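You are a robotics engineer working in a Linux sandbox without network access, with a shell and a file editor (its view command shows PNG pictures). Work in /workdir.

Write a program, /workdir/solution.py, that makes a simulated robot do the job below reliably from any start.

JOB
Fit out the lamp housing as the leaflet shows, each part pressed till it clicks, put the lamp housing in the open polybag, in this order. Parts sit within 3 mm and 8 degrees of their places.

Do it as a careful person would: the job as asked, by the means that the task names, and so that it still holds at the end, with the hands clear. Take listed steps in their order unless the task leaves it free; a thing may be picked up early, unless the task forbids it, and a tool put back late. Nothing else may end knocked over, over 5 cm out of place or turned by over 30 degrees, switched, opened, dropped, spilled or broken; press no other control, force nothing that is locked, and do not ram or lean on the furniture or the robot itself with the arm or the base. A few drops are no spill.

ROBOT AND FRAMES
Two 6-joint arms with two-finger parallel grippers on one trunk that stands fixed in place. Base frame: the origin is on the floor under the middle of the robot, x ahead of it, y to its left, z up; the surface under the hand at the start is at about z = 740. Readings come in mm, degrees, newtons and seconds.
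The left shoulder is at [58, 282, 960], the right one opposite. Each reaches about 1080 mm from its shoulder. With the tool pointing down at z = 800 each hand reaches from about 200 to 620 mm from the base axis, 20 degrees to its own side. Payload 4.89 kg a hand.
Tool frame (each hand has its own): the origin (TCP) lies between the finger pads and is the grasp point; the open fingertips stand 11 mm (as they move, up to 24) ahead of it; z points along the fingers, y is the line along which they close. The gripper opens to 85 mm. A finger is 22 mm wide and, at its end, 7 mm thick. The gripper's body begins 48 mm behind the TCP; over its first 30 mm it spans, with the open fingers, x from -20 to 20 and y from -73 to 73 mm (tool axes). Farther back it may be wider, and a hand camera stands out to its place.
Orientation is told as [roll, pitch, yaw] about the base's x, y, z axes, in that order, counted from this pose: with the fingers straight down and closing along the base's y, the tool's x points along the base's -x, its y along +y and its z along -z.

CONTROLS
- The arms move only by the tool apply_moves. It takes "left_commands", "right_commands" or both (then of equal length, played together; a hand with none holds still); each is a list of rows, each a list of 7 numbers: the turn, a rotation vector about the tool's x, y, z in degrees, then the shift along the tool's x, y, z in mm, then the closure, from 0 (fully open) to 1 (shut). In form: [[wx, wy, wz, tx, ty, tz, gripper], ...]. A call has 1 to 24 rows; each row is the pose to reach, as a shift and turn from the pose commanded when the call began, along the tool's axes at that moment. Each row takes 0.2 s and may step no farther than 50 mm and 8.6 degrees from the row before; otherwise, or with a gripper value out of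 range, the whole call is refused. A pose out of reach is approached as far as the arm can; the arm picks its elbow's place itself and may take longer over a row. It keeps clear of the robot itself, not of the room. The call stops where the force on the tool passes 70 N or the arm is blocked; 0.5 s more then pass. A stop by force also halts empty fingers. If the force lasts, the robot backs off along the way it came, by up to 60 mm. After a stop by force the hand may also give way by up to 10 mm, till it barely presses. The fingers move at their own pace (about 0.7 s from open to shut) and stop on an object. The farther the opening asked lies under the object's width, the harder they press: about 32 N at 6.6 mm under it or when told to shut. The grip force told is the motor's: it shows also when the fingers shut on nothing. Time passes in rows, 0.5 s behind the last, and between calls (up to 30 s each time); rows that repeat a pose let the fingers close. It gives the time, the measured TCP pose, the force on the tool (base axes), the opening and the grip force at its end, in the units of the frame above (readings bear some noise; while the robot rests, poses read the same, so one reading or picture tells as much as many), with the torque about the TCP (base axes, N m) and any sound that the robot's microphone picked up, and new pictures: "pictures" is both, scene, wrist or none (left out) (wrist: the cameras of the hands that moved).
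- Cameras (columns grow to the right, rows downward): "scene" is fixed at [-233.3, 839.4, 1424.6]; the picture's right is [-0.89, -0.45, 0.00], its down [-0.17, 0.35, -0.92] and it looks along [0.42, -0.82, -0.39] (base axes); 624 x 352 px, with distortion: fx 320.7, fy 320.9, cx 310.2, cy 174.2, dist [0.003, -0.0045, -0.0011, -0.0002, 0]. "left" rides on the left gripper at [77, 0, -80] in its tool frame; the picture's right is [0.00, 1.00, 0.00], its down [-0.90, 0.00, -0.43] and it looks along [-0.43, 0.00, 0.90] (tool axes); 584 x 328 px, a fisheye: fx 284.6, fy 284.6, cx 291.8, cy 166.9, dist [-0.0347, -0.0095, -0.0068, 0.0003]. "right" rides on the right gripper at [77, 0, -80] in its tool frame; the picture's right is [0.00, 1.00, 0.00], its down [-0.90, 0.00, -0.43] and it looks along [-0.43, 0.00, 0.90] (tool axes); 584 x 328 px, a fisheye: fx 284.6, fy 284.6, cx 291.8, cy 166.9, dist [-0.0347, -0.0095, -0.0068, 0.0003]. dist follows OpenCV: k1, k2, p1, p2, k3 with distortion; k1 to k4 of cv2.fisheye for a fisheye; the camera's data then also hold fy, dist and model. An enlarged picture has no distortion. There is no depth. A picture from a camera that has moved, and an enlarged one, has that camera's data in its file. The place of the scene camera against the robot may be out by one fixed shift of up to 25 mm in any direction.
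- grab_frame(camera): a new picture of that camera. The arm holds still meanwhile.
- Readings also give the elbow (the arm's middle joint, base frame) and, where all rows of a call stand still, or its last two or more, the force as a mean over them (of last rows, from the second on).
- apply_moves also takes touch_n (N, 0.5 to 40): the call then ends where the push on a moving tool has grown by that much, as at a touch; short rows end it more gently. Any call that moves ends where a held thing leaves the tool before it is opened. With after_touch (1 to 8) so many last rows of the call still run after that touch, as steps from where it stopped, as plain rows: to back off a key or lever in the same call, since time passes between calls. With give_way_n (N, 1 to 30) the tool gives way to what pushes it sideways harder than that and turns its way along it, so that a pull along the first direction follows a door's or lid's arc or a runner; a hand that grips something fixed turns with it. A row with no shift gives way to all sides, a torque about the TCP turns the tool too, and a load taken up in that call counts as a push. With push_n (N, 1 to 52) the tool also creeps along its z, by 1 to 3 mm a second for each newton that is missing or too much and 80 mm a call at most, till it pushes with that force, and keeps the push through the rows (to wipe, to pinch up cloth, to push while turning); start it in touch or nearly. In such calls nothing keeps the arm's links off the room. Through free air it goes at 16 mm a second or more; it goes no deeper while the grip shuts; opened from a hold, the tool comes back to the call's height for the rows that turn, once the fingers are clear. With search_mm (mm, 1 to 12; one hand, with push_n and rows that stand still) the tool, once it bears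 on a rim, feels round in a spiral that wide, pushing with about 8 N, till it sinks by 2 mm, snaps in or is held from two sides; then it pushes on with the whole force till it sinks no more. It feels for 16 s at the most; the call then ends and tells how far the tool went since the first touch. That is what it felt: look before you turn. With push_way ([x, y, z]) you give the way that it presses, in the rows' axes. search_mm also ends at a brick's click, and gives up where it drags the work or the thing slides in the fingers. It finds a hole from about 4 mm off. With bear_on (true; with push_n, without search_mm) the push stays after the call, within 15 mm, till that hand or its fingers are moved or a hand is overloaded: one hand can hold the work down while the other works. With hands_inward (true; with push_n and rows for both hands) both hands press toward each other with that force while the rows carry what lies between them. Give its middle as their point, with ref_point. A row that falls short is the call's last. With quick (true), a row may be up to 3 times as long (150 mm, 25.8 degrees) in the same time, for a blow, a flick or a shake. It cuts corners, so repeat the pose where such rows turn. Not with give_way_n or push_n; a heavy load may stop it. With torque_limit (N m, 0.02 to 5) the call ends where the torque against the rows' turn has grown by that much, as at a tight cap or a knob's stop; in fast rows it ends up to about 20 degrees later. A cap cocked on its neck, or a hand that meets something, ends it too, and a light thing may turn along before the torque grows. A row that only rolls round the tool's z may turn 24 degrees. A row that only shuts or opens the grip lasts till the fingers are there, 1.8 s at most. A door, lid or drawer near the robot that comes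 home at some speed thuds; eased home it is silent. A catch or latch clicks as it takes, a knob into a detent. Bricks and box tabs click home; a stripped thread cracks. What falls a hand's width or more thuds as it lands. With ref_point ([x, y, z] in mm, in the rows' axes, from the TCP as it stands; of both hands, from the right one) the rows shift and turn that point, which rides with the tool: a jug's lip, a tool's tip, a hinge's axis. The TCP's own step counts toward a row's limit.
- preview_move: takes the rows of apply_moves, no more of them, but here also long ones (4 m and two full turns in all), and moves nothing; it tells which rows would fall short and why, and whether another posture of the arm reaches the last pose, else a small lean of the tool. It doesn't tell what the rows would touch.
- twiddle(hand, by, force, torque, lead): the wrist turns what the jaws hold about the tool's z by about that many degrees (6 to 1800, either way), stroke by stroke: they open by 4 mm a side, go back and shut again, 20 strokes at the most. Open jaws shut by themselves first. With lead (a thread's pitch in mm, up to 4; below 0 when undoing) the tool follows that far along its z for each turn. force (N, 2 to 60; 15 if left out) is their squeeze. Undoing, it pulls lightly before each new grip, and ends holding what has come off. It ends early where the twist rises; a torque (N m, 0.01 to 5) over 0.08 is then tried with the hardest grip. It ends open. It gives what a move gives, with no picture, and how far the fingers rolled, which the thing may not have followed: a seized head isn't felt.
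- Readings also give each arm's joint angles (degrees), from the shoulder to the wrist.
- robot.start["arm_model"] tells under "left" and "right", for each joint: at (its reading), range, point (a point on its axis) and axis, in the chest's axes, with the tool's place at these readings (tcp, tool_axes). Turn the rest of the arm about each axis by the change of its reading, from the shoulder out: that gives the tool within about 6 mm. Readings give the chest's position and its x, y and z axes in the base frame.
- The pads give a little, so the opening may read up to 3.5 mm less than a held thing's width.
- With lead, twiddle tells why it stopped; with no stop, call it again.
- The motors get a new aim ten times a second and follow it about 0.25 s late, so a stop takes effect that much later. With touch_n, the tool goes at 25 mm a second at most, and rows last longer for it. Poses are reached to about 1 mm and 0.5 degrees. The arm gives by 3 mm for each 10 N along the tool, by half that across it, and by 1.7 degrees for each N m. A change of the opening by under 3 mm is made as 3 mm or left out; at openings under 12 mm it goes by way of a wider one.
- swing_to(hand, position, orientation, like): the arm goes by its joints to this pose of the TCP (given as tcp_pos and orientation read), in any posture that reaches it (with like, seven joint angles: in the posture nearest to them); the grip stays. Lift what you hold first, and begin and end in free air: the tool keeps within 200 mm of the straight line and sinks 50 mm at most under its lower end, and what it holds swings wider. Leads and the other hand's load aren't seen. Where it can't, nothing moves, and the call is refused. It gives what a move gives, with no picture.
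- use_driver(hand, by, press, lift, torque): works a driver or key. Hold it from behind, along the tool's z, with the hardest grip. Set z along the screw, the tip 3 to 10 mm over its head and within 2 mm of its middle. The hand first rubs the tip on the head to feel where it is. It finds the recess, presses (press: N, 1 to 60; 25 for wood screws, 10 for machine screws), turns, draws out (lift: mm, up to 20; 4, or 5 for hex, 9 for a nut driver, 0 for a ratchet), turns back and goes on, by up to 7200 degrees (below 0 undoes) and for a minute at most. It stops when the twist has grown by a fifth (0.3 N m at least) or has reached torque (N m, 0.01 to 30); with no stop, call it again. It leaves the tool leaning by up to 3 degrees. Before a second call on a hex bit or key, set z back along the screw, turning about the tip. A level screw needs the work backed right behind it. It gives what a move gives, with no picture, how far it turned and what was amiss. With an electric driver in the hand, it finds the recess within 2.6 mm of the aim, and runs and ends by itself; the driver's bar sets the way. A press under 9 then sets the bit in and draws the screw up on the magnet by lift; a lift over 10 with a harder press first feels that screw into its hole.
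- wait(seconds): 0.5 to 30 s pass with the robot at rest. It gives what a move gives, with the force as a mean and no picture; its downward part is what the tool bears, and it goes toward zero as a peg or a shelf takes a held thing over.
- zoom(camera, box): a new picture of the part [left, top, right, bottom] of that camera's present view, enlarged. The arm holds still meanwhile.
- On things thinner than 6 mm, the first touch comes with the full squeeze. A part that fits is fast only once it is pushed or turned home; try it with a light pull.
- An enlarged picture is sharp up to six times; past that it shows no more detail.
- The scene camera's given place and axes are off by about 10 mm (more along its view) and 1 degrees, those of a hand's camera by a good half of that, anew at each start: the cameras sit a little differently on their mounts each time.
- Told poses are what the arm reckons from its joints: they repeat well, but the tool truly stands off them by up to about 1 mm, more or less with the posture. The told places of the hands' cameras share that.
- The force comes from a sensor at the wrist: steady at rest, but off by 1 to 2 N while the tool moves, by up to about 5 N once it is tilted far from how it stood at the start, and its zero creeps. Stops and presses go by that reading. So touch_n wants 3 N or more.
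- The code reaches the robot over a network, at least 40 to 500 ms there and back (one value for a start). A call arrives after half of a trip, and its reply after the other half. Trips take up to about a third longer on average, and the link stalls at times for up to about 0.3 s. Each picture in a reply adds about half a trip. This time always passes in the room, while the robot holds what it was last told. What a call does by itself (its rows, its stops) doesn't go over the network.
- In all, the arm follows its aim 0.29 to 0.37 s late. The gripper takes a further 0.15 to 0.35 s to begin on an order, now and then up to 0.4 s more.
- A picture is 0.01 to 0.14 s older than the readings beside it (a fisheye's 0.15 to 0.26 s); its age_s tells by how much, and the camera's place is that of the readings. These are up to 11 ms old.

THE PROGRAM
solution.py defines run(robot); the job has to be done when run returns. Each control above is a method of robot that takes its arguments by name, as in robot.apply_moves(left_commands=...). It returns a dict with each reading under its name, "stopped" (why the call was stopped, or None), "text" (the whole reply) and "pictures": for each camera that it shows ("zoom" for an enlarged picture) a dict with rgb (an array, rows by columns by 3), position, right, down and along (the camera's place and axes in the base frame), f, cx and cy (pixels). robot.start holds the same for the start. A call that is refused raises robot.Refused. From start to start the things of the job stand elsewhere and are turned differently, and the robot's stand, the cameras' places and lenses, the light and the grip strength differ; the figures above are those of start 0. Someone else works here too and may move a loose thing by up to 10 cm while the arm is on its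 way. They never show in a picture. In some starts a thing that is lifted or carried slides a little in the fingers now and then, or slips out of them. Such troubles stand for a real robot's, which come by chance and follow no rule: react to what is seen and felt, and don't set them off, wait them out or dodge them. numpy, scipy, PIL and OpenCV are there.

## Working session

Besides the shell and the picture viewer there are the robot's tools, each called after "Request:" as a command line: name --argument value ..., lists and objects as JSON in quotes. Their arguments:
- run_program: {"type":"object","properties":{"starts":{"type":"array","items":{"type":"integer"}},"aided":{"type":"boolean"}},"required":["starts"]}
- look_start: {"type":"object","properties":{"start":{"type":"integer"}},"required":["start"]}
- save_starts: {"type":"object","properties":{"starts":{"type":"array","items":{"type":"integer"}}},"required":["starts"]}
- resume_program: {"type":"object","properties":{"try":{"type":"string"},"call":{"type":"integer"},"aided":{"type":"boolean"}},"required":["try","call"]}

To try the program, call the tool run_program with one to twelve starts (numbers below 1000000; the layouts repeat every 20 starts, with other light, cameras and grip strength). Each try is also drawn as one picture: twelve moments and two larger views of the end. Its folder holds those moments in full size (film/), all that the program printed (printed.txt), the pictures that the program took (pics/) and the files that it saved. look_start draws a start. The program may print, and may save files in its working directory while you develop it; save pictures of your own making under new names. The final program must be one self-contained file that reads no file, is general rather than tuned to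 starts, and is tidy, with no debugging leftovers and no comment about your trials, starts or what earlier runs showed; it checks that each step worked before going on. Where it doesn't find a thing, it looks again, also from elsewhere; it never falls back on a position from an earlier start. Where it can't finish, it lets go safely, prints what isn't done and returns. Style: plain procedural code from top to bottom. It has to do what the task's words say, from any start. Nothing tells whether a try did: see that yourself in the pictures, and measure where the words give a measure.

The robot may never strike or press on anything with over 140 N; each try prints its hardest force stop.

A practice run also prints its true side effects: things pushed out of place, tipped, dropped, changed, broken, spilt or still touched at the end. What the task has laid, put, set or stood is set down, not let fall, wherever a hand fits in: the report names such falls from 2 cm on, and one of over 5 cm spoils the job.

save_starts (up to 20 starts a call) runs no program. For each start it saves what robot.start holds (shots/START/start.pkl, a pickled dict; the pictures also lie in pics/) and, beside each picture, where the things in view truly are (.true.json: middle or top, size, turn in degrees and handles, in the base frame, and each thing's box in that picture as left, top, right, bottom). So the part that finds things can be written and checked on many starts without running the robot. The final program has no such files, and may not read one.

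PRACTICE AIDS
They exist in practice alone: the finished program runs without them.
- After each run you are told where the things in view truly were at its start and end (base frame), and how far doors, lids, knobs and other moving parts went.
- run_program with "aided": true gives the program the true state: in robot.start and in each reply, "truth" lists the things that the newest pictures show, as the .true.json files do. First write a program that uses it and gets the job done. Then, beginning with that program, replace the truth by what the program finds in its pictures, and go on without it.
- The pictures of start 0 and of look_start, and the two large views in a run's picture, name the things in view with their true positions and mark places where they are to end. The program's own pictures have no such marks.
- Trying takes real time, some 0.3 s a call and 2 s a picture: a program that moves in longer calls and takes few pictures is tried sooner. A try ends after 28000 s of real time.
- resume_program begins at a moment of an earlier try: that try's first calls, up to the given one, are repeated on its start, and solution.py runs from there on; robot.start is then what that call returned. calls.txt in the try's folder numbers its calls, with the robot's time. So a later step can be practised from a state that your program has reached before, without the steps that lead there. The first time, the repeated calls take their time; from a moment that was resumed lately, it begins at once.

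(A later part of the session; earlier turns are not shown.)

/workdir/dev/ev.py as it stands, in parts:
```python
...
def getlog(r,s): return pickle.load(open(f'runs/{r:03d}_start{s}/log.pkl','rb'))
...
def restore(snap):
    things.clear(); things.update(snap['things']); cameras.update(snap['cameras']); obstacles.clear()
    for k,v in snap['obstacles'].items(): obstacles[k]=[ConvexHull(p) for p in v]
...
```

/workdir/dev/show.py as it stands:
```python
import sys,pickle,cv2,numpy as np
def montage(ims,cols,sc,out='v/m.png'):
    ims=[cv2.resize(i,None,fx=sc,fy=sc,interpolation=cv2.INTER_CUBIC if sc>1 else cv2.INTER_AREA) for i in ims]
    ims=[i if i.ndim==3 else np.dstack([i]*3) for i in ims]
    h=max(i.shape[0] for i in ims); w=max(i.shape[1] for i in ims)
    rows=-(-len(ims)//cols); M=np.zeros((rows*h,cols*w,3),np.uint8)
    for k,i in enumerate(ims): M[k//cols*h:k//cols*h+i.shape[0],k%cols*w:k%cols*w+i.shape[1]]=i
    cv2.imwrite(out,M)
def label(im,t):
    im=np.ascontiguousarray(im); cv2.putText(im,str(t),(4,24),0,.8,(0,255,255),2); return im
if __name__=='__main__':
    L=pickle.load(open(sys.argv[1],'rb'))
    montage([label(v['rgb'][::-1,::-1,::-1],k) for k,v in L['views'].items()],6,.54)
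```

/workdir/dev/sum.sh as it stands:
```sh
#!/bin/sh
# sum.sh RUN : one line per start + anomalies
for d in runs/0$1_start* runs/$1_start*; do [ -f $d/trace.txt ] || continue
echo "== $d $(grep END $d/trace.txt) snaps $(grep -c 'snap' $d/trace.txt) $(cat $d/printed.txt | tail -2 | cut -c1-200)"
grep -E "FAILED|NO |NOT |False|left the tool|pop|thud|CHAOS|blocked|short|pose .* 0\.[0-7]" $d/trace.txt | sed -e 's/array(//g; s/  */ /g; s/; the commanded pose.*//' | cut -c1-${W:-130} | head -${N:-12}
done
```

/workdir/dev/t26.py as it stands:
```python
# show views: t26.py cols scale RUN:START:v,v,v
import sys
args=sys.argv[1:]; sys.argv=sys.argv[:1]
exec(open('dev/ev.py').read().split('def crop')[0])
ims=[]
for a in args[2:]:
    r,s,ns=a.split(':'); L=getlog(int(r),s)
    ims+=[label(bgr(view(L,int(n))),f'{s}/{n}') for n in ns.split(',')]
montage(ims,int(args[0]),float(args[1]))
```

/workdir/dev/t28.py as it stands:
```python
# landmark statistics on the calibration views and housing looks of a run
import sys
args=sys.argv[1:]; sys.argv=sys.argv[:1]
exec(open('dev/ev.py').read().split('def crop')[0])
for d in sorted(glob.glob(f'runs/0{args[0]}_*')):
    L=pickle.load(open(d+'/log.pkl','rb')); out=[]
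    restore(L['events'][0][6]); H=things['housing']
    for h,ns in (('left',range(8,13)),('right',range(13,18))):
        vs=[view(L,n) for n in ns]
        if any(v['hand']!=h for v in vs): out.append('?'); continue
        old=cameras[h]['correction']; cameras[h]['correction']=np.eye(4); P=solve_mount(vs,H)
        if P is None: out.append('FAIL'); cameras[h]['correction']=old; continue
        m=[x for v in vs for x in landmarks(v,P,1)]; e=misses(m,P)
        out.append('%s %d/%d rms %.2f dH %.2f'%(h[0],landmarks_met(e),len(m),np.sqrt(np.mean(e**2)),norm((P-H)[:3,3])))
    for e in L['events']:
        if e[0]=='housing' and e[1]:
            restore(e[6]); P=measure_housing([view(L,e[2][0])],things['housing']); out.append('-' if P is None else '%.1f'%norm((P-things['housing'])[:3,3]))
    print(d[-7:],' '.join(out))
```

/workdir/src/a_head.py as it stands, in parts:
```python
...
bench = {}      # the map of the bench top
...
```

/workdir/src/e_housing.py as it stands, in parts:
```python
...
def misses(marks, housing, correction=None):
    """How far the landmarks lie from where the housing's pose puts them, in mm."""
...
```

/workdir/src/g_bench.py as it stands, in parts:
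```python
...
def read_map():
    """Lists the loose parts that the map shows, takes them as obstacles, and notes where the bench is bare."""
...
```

Request:
run_program --starts '[61,66,71,72,73,74,75,76,77,78,79,81]' --aided true

```text
start 61: the program ran to its end; ended at 1252 s after 538 calls; force stops 0; side effects: none; picture: runs/035_start61/film.png
truly, at the start (base frame, mm): spring clip middle [902.0, 322.0, 747.0], turned 16.0 degrees; spring clip middle [632.0, 4.0, 747.0], turned -157.0 degrees; cable grommet middle [867.0, -59.0, 749.0], turned 52.0 degrees; terminal block middle [833.0, 240.0, 748.0], turned 48.0 degrees; terminal cover middle [871.0, 53.0, 751.0], turned -121.0 degrees; lamp driver middle [939.0, 137.0, 751.0], turned 124.0 degrees; lamp housing middle [762.0, -100.0, 802.0], turned -90.0 degrees; open polybag middle [762.0, -390.0, 779.0]
truly, at the end (base frame, mm): spring clip middle [761.0, -462.0, 765.0], turned -90.0 degrees; spring clip middle [761.0, -308.0, 765.0], turned 90.0 degrees; cable grommet middle [761.0, -385.0, 783.0], turned 56.0 degrees; terminal block middle [727.0, -385.0, 789.0], turned 90.0 degrees; terminal cover middle [727.0, -385.0, 792.0], turned -90.0 degrees; lamp driver middle [794.0, -385.0, 792.0], turned -90.0 degrees; lamp housing middle [761.0, -385.0, 772.0], turned -90.0 degrees; open polybag middle [762.0, -390.0, 778.0]

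start 66: the program ran to its end; ended at 871 s after 444 calls; force stops 0; side effects: none; picture: runs/035_start66/film.png
truly, at the start (base frame, mm): spring clip middle [876.0, 76.0, 747.0], turned -75.0 degrees; spring clip middle [766.0, 134.0, 747.0], turned -88.0 degrees; cable grommet middle [531.0, 83.0, 749.0], turned -95.0 degrees; terminal block middle [757.0, 91.0, 748.0], turned 8.0 degrees; terminal cover middle [707.0, 327.0, 751.0], turned 157.0 degrees; lamp driver middle [557.0, 6.0, 751.0], turned -55.0 degrees; lamp housing middle [712.0, -50.0, 802.0], turned -90.0 degrees; open polybag middle [712.0, -340.0, 779.0]
truly, at the end (base frame, mm): spring clip middle [710.0, -414.0, 765.0], turned -91.0 degrees; spring clip middle [709.0, -259.0, 765.0], turned 90.0 degrees; cable grommet middle [710.0, -336.0, 783.0], turned -111.0 degrees; terminal block middle [676.0, -337.0, 789.0], turned -90.0 degrees; terminal cover middle [676.0, -337.0, 792.0], turned 91.0 degrees; lamp driver middle [743.0, -336.0, 792.0], turned -90.0 degrees; lamp housing middle [710.0, -336.0, 772.0], turned -90.0 degrees; open polybag middle [712.0, -340.0, 778.0]

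start 71: the program ran to its end; ended at 653 s after 296 calls; force stops 0; side effects: none; picture: runs/035_start71/film.png
truly, at the start (base frame, mm): spring clip middle [711.0, 401.0, 747.0], turned 14.0 degrees; spring clip middle [563.0, 389.0, 743.0], turned -83.0 degrees; cable grommet middle [747.0, 320.0, 749.0], turned 126.0 degrees; terminal block middle [544.0, 448.0, 748.0], turned 152.0 degrees; terminal cover middle [724.0, 258.0, 751.0], turned -166.0 degrees; lamp driver middle [763.0, 523.0, 751.0], turned -27.0 degrees; lamp housing middle [712.0, 100.0, 802.0], turned -90.0 degrees; open polybag middle [712.0, -190.0, 779.0]
truly, at the end (base frame, mm): spring clip middle [712.0, 178.0, 794.0], turned 90.0 degrees; spring clip middle [557.0, 472.0, 747.0], turned 53.0 degrees; cable grommet middle [747.0, 320.0, 749.0], turned 126.0 degrees; terminal block middle [542.0, 448.0, 748.0], turned 155.0 degrees; terminal cover middle [724.0, 258.0, 751.0], turned -166.0 degrees; lamp driver middle [763.0, 523.0, 751.0], turned -27.0 degrees; lamp housing middle [712.0, 101.0, 802.0], turned -90.0 degrees; open polybag middle [712.0, -190.0, 779.0]
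Not done: fitting the clip, fitting the grommet, fitting the block, fitting the cover, fitting the driver, bagging the housing

start 72: the program ran to its end; ended at 679 s after 333 calls; force stops 0; side effects: none; picture: runs/035_start72/film.png
truly, at the start (base frame, mm): spring clip middle [716.0, 443.0, 747.0], turned -87.0 degrees; spring clip middle [374.0, 306.0, 747.0], turned 178.0 degrees; cable grommet middle [554.0, 214.0, 749.0], turned 139.0 degrees; terminal block middle [636.0, 208.0, 748.0], turned 136.0 degrees; terminal cover middle [617.0, 313.0, 751.0], turned -146.0 degrees; lamp driver middle [558.0, 463.0, 751.0], turned 95.0 degrees; lamp housing middle [562.0, 50.0, 802.0], turned -90.0 degrees; open polybag middle [562.0, -240.0, 779.0]
truly, at the end (base frame, mm): spring clip middle [565.0, -159.0, 765.0], turned 90.0 degrees; spring clip middle [564.0, -313.0, 765.0], turned -90.0 degrees; cable grommet middle [565.0, -236.0, 783.0], turned -160.0 degrees; terminal block middle [531.0, -236.0, 789.0], turned -90.0 degrees; terminal cover middle [531.0, -236.0, 792.0], turned -90.0 degrees; lamp driver middle [598.0, -236.0, 792.0], turned -90.0 degrees; lamp housing middle [565.0, -236.0, 772.0], turned -90.0 degrees; open polybag middle [562.0, -240.0, 778.0]

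start 73: the program ran to its end; ended at 741 s after 362 calls; force stops 0; side effects: none; picture: runs/035_start73/film.png
truly, at the start (base frame, mm): spring clip middle [612.0, 384.0, 747.0], turned -113.0 degrees; spring clip middle [642.0, 210.0, 747.0], turned -16.0 degrees; cable grommet middle [433.0, 214.0, 749.0], turned -65.0 degrees; terminal block middle [499.0, 13.0, 748.0], turned -40.0 degrees; terminal cover middle [629.0, 318.0, 751.0], turned 102.0 degrees; lamp driver middle [723.0, 199.0, 751.0], turned -161.0 degrees; lamp housing middle [612.0, 50.0, 802.0], turned -90.0 degrees; open polybag middle [612.0, -240.0, 779.0]
truly, at the end (base frame, mm): spring clip middle [611.0, -314.0, 765.0], turned -90.0 degrees; spring clip middle [610.0, -159.0, 765.0], turned 90.0 degrees; cable grommet middle [611.0, -236.0, 783.0], turned 86.0 degrees; terminal block middle [577.0, -237.0, 789.0], turned -90.0 degrees; terminal cover middle [577.0, -237.0, 792.0], turned 90.0 degrees; lamp driver middle [644.0, -236.0, 792.0], turned -90.0 degrees; lamp housing middle [611.0, -236.0, 772.0], turned -90.0 degrees; open polybag middle [612.0, -240.0, 778.0]

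start 74: the program ran to its end; ended at 625 s after 338 calls; force stops 0; side effects: none; picture: runs/035_start74/film.png
truly, at the start (base frame, mm): spring clip middle [865.0, 58.0, 747.0], turned -43.0 degrees; spring clip middle [539.0, 235.0, 745.0], turned 131.0 degrees; cable grommet middle [892.0, 158.0, 749.0], turned 9.0 degrees; terminal block middle [615.0, 39.0, 748.0], turned -36.0 degrees; terminal cover middle [677.0, 85.0, 751.0], turned 143.0 degrees; lamp driver middle [755.0, 142.0, 751.0], turned -76.0 degrees; lamp housing middle [662.0, -100.0, 802.0], turned -90.0 degrees; open polybag middle [662.0, -390.0, 779.0]
truly, at the end (base frame, mm): spring clip middle [660.0, -309.0, 765.0], turned 89.0 degrees; spring clip middle [660.0, -463.0, 765.0], turned -89.0 degrees; cable grommet middle [660.0, -386.0, 783.0], turned 105.0 degrees; terminal block middle [626.0, -386.0, 789.0], turned 90.0 degrees; terminal cover middle [626.0, -386.0, 792.0], turned 90.0 degrees; lamp driver middle [693.0, -386.0, 792.0], turned -90.0 degrees; lamp housing middle [660.0, -386.0, 772.0], turned -90.0 degrees; open polybag middle [662.0, -390.0, 778.0]

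start 75: the program ran to its end; ended at 690 s after 352 calls; force stops 0; side effects: none; picture: runs/035_start75/film.png
truly, at the start (base frame, mm): spring clip middle [581.0, 343.0, 755.0], turned 159.0 degrees; spring clip middle [568.0, 505.0, 747.0], turned 0.0 degrees; cable grommet middle [877.0, 220.0, 749.0], turned -176.0 degrees; terminal block middle [839.0, 417.0, 748.0], turned -173.0 degrees; terminal cover middle [716.0, 464.0, 751.0], turned 124.0 degrees; lamp driver middle [847.0, 8.0, 751.0], turned 84.0 degrees; lamp housing middle [712.0, 100.0, 802.0], turned -90.0 degrees; open polybag middle [712.0, -190.0, 779.0]
truly, at the end (base frame, mm): spring clip middle [716.0, -263.0, 765.0], turned -90.0 degrees; spring clip middle [716.0, -108.0, 765.0], turned 89.0 degrees; cable grommet middle [716.0, -186.0, 783.0], turned -90.0 degrees; terminal block middle [682.0, -186.0, 789.0], turned -90.0 degrees; terminal cover middle [682.0, -186.0, 792.0], turned 90.0 degrees; lamp driver middle [749.0, -186.0, 792.0], turned -90.0 degrees; lamp housing middle [716.0, -186.0, 772.0], turned -90.0 degrees; open polybag middle [712.0, -190.0, 778.0]

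start 76: the program ran to its end; ended at 689 s after 349 calls; force stops 0; side effects: none; picture: runs/035_start76/film.png
truly, at the start (base frame, mm): spring clip middle [639.0, 313.0, 747.0], turned -18.0 degrees; spring clip middle [678.0, 257.0, 747.0], turned -157.0 degrees; cable grommet middle [640.0, 106.0, 749.0], turned -129.0 degrees; terminal block middle [521.0, 71.0, 748.0], turned 137.0 degrees; terminal cover middle [779.0, 366.0, 751.0], turned 121.0 degrees; lamp driver middle [699.0, 405.0, 751.0], turned -157.0 degrees; lamp housing middle [662.0, -50.0, 802.0], turned -90.0 degrees; open polybag middle [662.0, -340.0, 779.0]
truly, at the end (base frame, mm): spring clip middle [660.0, -413.0, 765.0], turned -91.0 degrees; spring clip middle [660.0, -259.0, 765.0], turned 90.0 degrees; cable grommet middle [660.0, -336.0, 783.0], turned -8.0 degrees; terminal block middle [626.0, -336.0, 789.0], turned 90.0 degrees; terminal cover middle [626.0, -336.0, 792.0], turned 90.0 degrees; lamp driver middle [693.0, -336.0, 792.0], turned -90.0 degrees; lamp housing middle [660.0, -336.0, 772.0], turned -90.0 degrees; open polybag middle [662.0, -340.0, 778.0]

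start 77: the program ran to its end; ended at 684 s after 335 calls; force stops 0; side effects: none; picture: runs/035_start77/film.png
truly, at the start (base frame, mm): spring clip middle [490.0, 112.0, 751.0], turned 126.0 degrees; spring clip middle [759.0, 174.0, 747.0], turned -47.0 degrees; cable grommet middle [452.0, -125.0, 749.0], turned 59.0 degrees; terminal block middle [671.0, 155.0, 748.0], turned -112.0 degrees; terminal cover middle [793.0, 291.0, 751.0], turned 4.0 degrees; lamp driver middle [697.0, 67.0, 751.0], turned -32.0 degrees; lamp housing middle [612.0, -100.0, 802.0], turned -90.0 degrees; open polybag middle [612.0, -390.0, 779.0]
truly, at the end (base frame, mm): spring clip middle [609.0, -309.0, 765.0], turned 91.0 degrees; spring clip middle [610.0, -463.0, 765.0], turned -90.0 degrees; cable grommet middle [610.0, -386.0, 783.0], turned 85.0 degrees; terminal block middle [576.0, -387.0, 789.0], turned -90.0 degrees; terminal cover middle [576.0, -387.0, 792.0], turned 90.0 degrees; lamp driver middle [643.0, -386.0, 792.0], turned -90.0 degrees; lamp housing middle [610.0, -386.0, 772.0], turned -90.0 degrees; open polybag middle [612.0, -390.0, 778.0]

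start 78: the program ran to its end; ended at 699 s after 356 calls; force stops 0; side effects: none; picture: runs/035_start78/film.png
truly, at the start (base frame, mm): spring clip middle [545.0, 286.0, 745.0], turned -56.0 degrees; spring clip middle [759.0, 148.0, 747.0], turned -7.0 degrees; cable grommet middle [645.0, 284.0, 749.0], turned 16.0 degrees; terminal block middle [703.0, 315.0, 748.0], turned -79.0 degrees; terminal cover middle [518.0, -49.0, 751.0], turned -58.0 degrees; lamp driver middle [664.0, 131.0, 751.0], turned 103.0 degrees; lamp housing middle [662.0, -50.0, 802.0], turned -90.0 degrees; open polybag middle [662.0, -340.0, 779.0]
truly, at the end (base frame, mm): spring clip middle [661.0, -413.0, 765.0], turned -89.0 degrees; spring clip middle [661.0, -259.0, 765.0], turned 90.0 degrees; cable grommet middle [661.0, -336.0, 783.0], turned 117.0 degrees; terminal block middle [627.0, -336.0, 789.0], turned -90.0 degrees; terminal cover middle [627.0, -336.0, 792.0], turned -90.0 degrees; lamp driver middle [694.0, -336.0, 792.0], turned -90.0 degrees; lamp housing middle [661.0, -336.0, 772.0], turned -90.0 degrees; open polybag middle [662.0, -340.0, 778.0]

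start 79: the program ran to its end; ended at 762 s after 337 calls; force stops 0; side effects: none; picture: runs/035_start79/film.png
truly, at the start (base frame, mm): spring clip middle [491.0, 37.0, 747.0], turned -12.0 degrees; spring clip middle [672.0, 286.0, 747.0], turned 146.0 degrees; cable grommet middle [721.0, 125.0, 749.0], turned -177.0 degrees; terminal block middle [804.0, 388.0, 748.0], turned -42.0 degrees; terminal cover middle [660.0, 187.0, 751.0], turned -140.0 degrees; lamp driver middle [730.0, 286.0, 751.0], turned 92.0 degrees; lamp housing middle [662.0, 0.0, 802.0], turned -90.0 degrees; open polybag middle [662.0, -290.0, 779.0]
truly, at the end (base frame, mm): spring clip middle [666.0, -209.0, 765.0], turned 90.0 degrees; spring clip middle [665.0, -364.0, 765.0], turned -91.0 degrees; cable grommet middle [665.0, -286.0, 783.0], turned -90.0 degrees; terminal block middle [631.0, -286.0, 789.0], turned -90.0 degrees; terminal cover middle [631.0, -286.0, 792.0], turned -90.0 degrees; lamp driver middle [698.0, -287.0, 792.0], turned -90.0 degrees; lamp housing middle [665.0, -286.0, 772.0], turned -90.0 degrees; open polybag middle [662.0, -290.0, 778.0]

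start 81: the program ran to its end; ended at 809 s after 364 calls; force stops 0; side effects: none; picture: runs/035_start81/film.png
truly, at the start (base frame, mm): spring clip middle [902.0, 322.0, 747.0], turned 16.0 degrees; spring clip middle [632.0, 4.0, 747.0], turned -157.0 degrees; cable grommet middle [867.0, -59.0, 749.0], turned 52.0 degrees; terminal block middle [833.0, 240.0, 748.0], turned 48.0 degrees; terminal cover middle [871.0, 53.0, 751.0], turned -121.0 degrees; lamp driver middle [939.0, 137.0, 751.0], turned 124.0 degrees; lamp housing middle [762.0, -100.0, 802.0], turned -90.0 degrees; open polybag middle [762.0, -390.0, 779.0]
truly, at the end (base frame, mm): spring clip middle [766.0, -309.0, 765.0], turned 91.0 degrees; spring clip middle [767.0, -463.0, 765.0], turned -90.0 degrees; cable grommet middle [766.0, -386.0, 783.0], turned 51.0 degrees; terminal block middle [732.0, -386.0, 789.0], turned 90.0 degrees; terminal cover middle [732.0, -386.0, 792.0], turned -90.0 degrees; lamp driver middle [799.0, -385.0, 792.0], turned -90.0 degrees; lamp housing middle [766.0, -386.0, 772.0], turned -90.0 degrees; open polybag middle [762.0, -390.0, 778.0]
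```

```bash
cd /workdir && sh dev/sum.sh 35; grep -l hardest runs/035*/trace.txt
```

```text
== runs/035_start61 1252.2 END cpu 57 calls 538 snaps 6 
 331.3 ! left [776.9 95.2 819.3] F [2.0, 2.7, 0.7] o 10.8 ['stopped in row 18 (left hand): the held thing left the tool
 413.3 ! left [768.5 146.1 802.4] F [0.7, 4.1, 0.1] o 8.7 ['stopped in row 17 (left hand): the held thing left the tool
 744.7 NOT THERE view 65
 744.7 TAKE FAILED o 40.3 grip N 0.0 missed [0. 0. 0.] call 311
== runs/035_start66  870.8 END cpu 51 calls 444 snaps 6 
 175.2 ! left [718.8 162.5 824.4] F [0.4, -0.3, -0.2] o 0.0 ['stopped in row 8 (left hand): the held thing left the tool
 175.2 SEAT FAILED
 601.4 ! left [708.5 285.8 859.6] F [0.0, 0.6, 0.9] o 0.0 ['stopped in row 4 (left hand): the held thing left the tool
 601.4 SEAT FAILED
== runs/035_start71  653.0 END cpu 77 calls 296 snaps 1 Not done: fitting the clip, fitting the grommet, fitting the block, fitting the cover, fitting the driver, bagging the housing
 134.3 ! left [629.6 463.8 811.5] F [0.3, -1.1, 0.5] o 0.0 ['stopped in row 5 (left hand): the held thing left the tool
 290.9 ! left [629.7 431.5 808.8] F [-0.5, -1.7, -0.6] o 0.0 ['stopped in row 9 (left hand): the held thing left the tool
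 313.9 pose clip left 0.19 ([704.8, 225.1, 748.1]), [ -9., 97., -22.]), -97) views [41, 42, 43] call 146
 332.6 pose clip left 0.13 ([703.9, 223.2, 746.9]), [ -0., -100., 0.]), 85) views [45, 46, 47] call 154
 355.0 pose clip left 0.47 ([748.1, 321.8, 743.3]), [-19., -0., -98.]), 12) views [50, 51, 52] call 164
 397.1 NO VIEWPOINT ('left', [783.7, 100.4, 747. ]), 220, 0, 56, True)
 419.5 pose clip left 0.18 ([707.9, 224.6, 746.9]), [ -0., 100., 0.]), -92) views [65, 66, 67] call 196
 440.4 pose clip left 0.47 ([750.5, 318.7, 743.3]), [-19., 0., -98.]), -29) views [70, 71, 72] call 206
 479.8 NO VIEWPOINT ('left', [783.7, 100.4, 747. ]), 220, 0, 56, True)
 498.0 pose clip left 0.20 ([781.7, 65.9, 746.9]), [ 0., -100., 0.]), 76) views [84, 85, 86] call 236
 521.6 pose clip left 0.00 ([786.5, 65.6, 746.9]), [ -0., 100., -0.]), 49) views [88, 89, 90] call 245
 567.4 pose clip left 0.00 ([787. , 66.2, 746.9]), [ -0., 100., -0.]), 50) views [94, 95, 96] call 261
== runs/035_start72  678.7 END cpu 40 calls 333 snaps 6 
== runs/035_start73  740.6 END cpu 43 calls 362 snaps 6 
== runs/035_start74  624.6 END cpu 41 calls 338 snaps 6 
== runs/035_start75  689.5 END cpu 44 calls 352 snaps 6 
 110.4 NOT THERE view 22
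 110.4 TAKE FAILED o 49.3 grip N 0.0 missed [0. 0. 0.] call 53
== runs/035_start76  689.1 END cpu 43 calls 349 snaps 6 
 417.8 pose block left 0.28 ([521. , 70.8, 748. ]), [ 0., 0., 100.]), 136) views [48, 49, 50] call 208
== runs/035_start77  683.9 END cpu 42 calls 335 snaps 6 
== runs/035_start78  698.7 END cpu 39 calls 356 snaps 6 
== runs/035_start79  761.5 END cpu 42 calls 337 snaps 6 
== runs/035_start81  809.0 END cpu 41 calls 364 snaps 6 
```

```bash
cd /workdir
cat > dev/t29.py <<'E'
import sys
args=sys.argv[1:]; sys.argv=sys.argv[:1]
exec(open('dev/ev.py').read().split('def crop')[0])
def loadmap(r,s):
    L=getlog(r,s); restore(L['snap']); bench.update({k:(np.float32(v) if k in('tones','quality') else v) for k,v in L['bench'].items()}); read_map(); return L
def mapimage():
    t=bench['tones']; m=np.uint8(np.clip(np.dstack([t[...,2]*90+128+150*t[...,0],t[...,2]*90+128,t[...,2]*90+128-150*t[...,0]]),0,255)); m[bench['quality']==0]=0
    for p in bench['parts']: cv2.polylines(m,[p['line']],True,(0,255,0))
    return m
if args:
  ims=[]
  for a in args:
    r,s=map(int,a.split(':')); loadmap(r,s); ims.append(mapimage()[120:640,380:1000][::-1,::-1])
    for p in bench['parts']: print(p['middle'][:2].round(),int(cv2.contourArea(p['line'])),{k[:3]:round(float(v),2) for k,v in p['misfits'].items()})
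  montage(ims,2,1.3)
E
python3 dev/t29.py 35:71
```

```text
[793.  63.] 176 {'cli': 0.37, 'gro': 1.24, 'blo': 2.18, 'cov': 1.04, 'dri': 1.41}
[749. 321.] 277 {'cli': 0.67, 'gro': 0.27, 'blo': 1.52, 'cov': 0.76, 'dri': 1.16}
[764. 525.] 2750 {'cli': 1.49, 'gro': 1.91, 'blo': 2.05, 'cov': 0.84, 'dri': 0.16}
[726. 259.] 1562 {'cli': 1.0, 'gro': 1.26, 'blo': 1.56, 'cov': 0.17, 'dri': 0.64}
[708. 214.] 214 {'cli': 0.41, 'gro': 0.7, 'blo': 1.24, 'cov': 0.27, 'dri': 0.67}
[552. 461.] 620 {'cli': 1.8, 'gro': 2.22, 'blo': 0.66, 'cov': 1.25, 'dri': 1.62}
```

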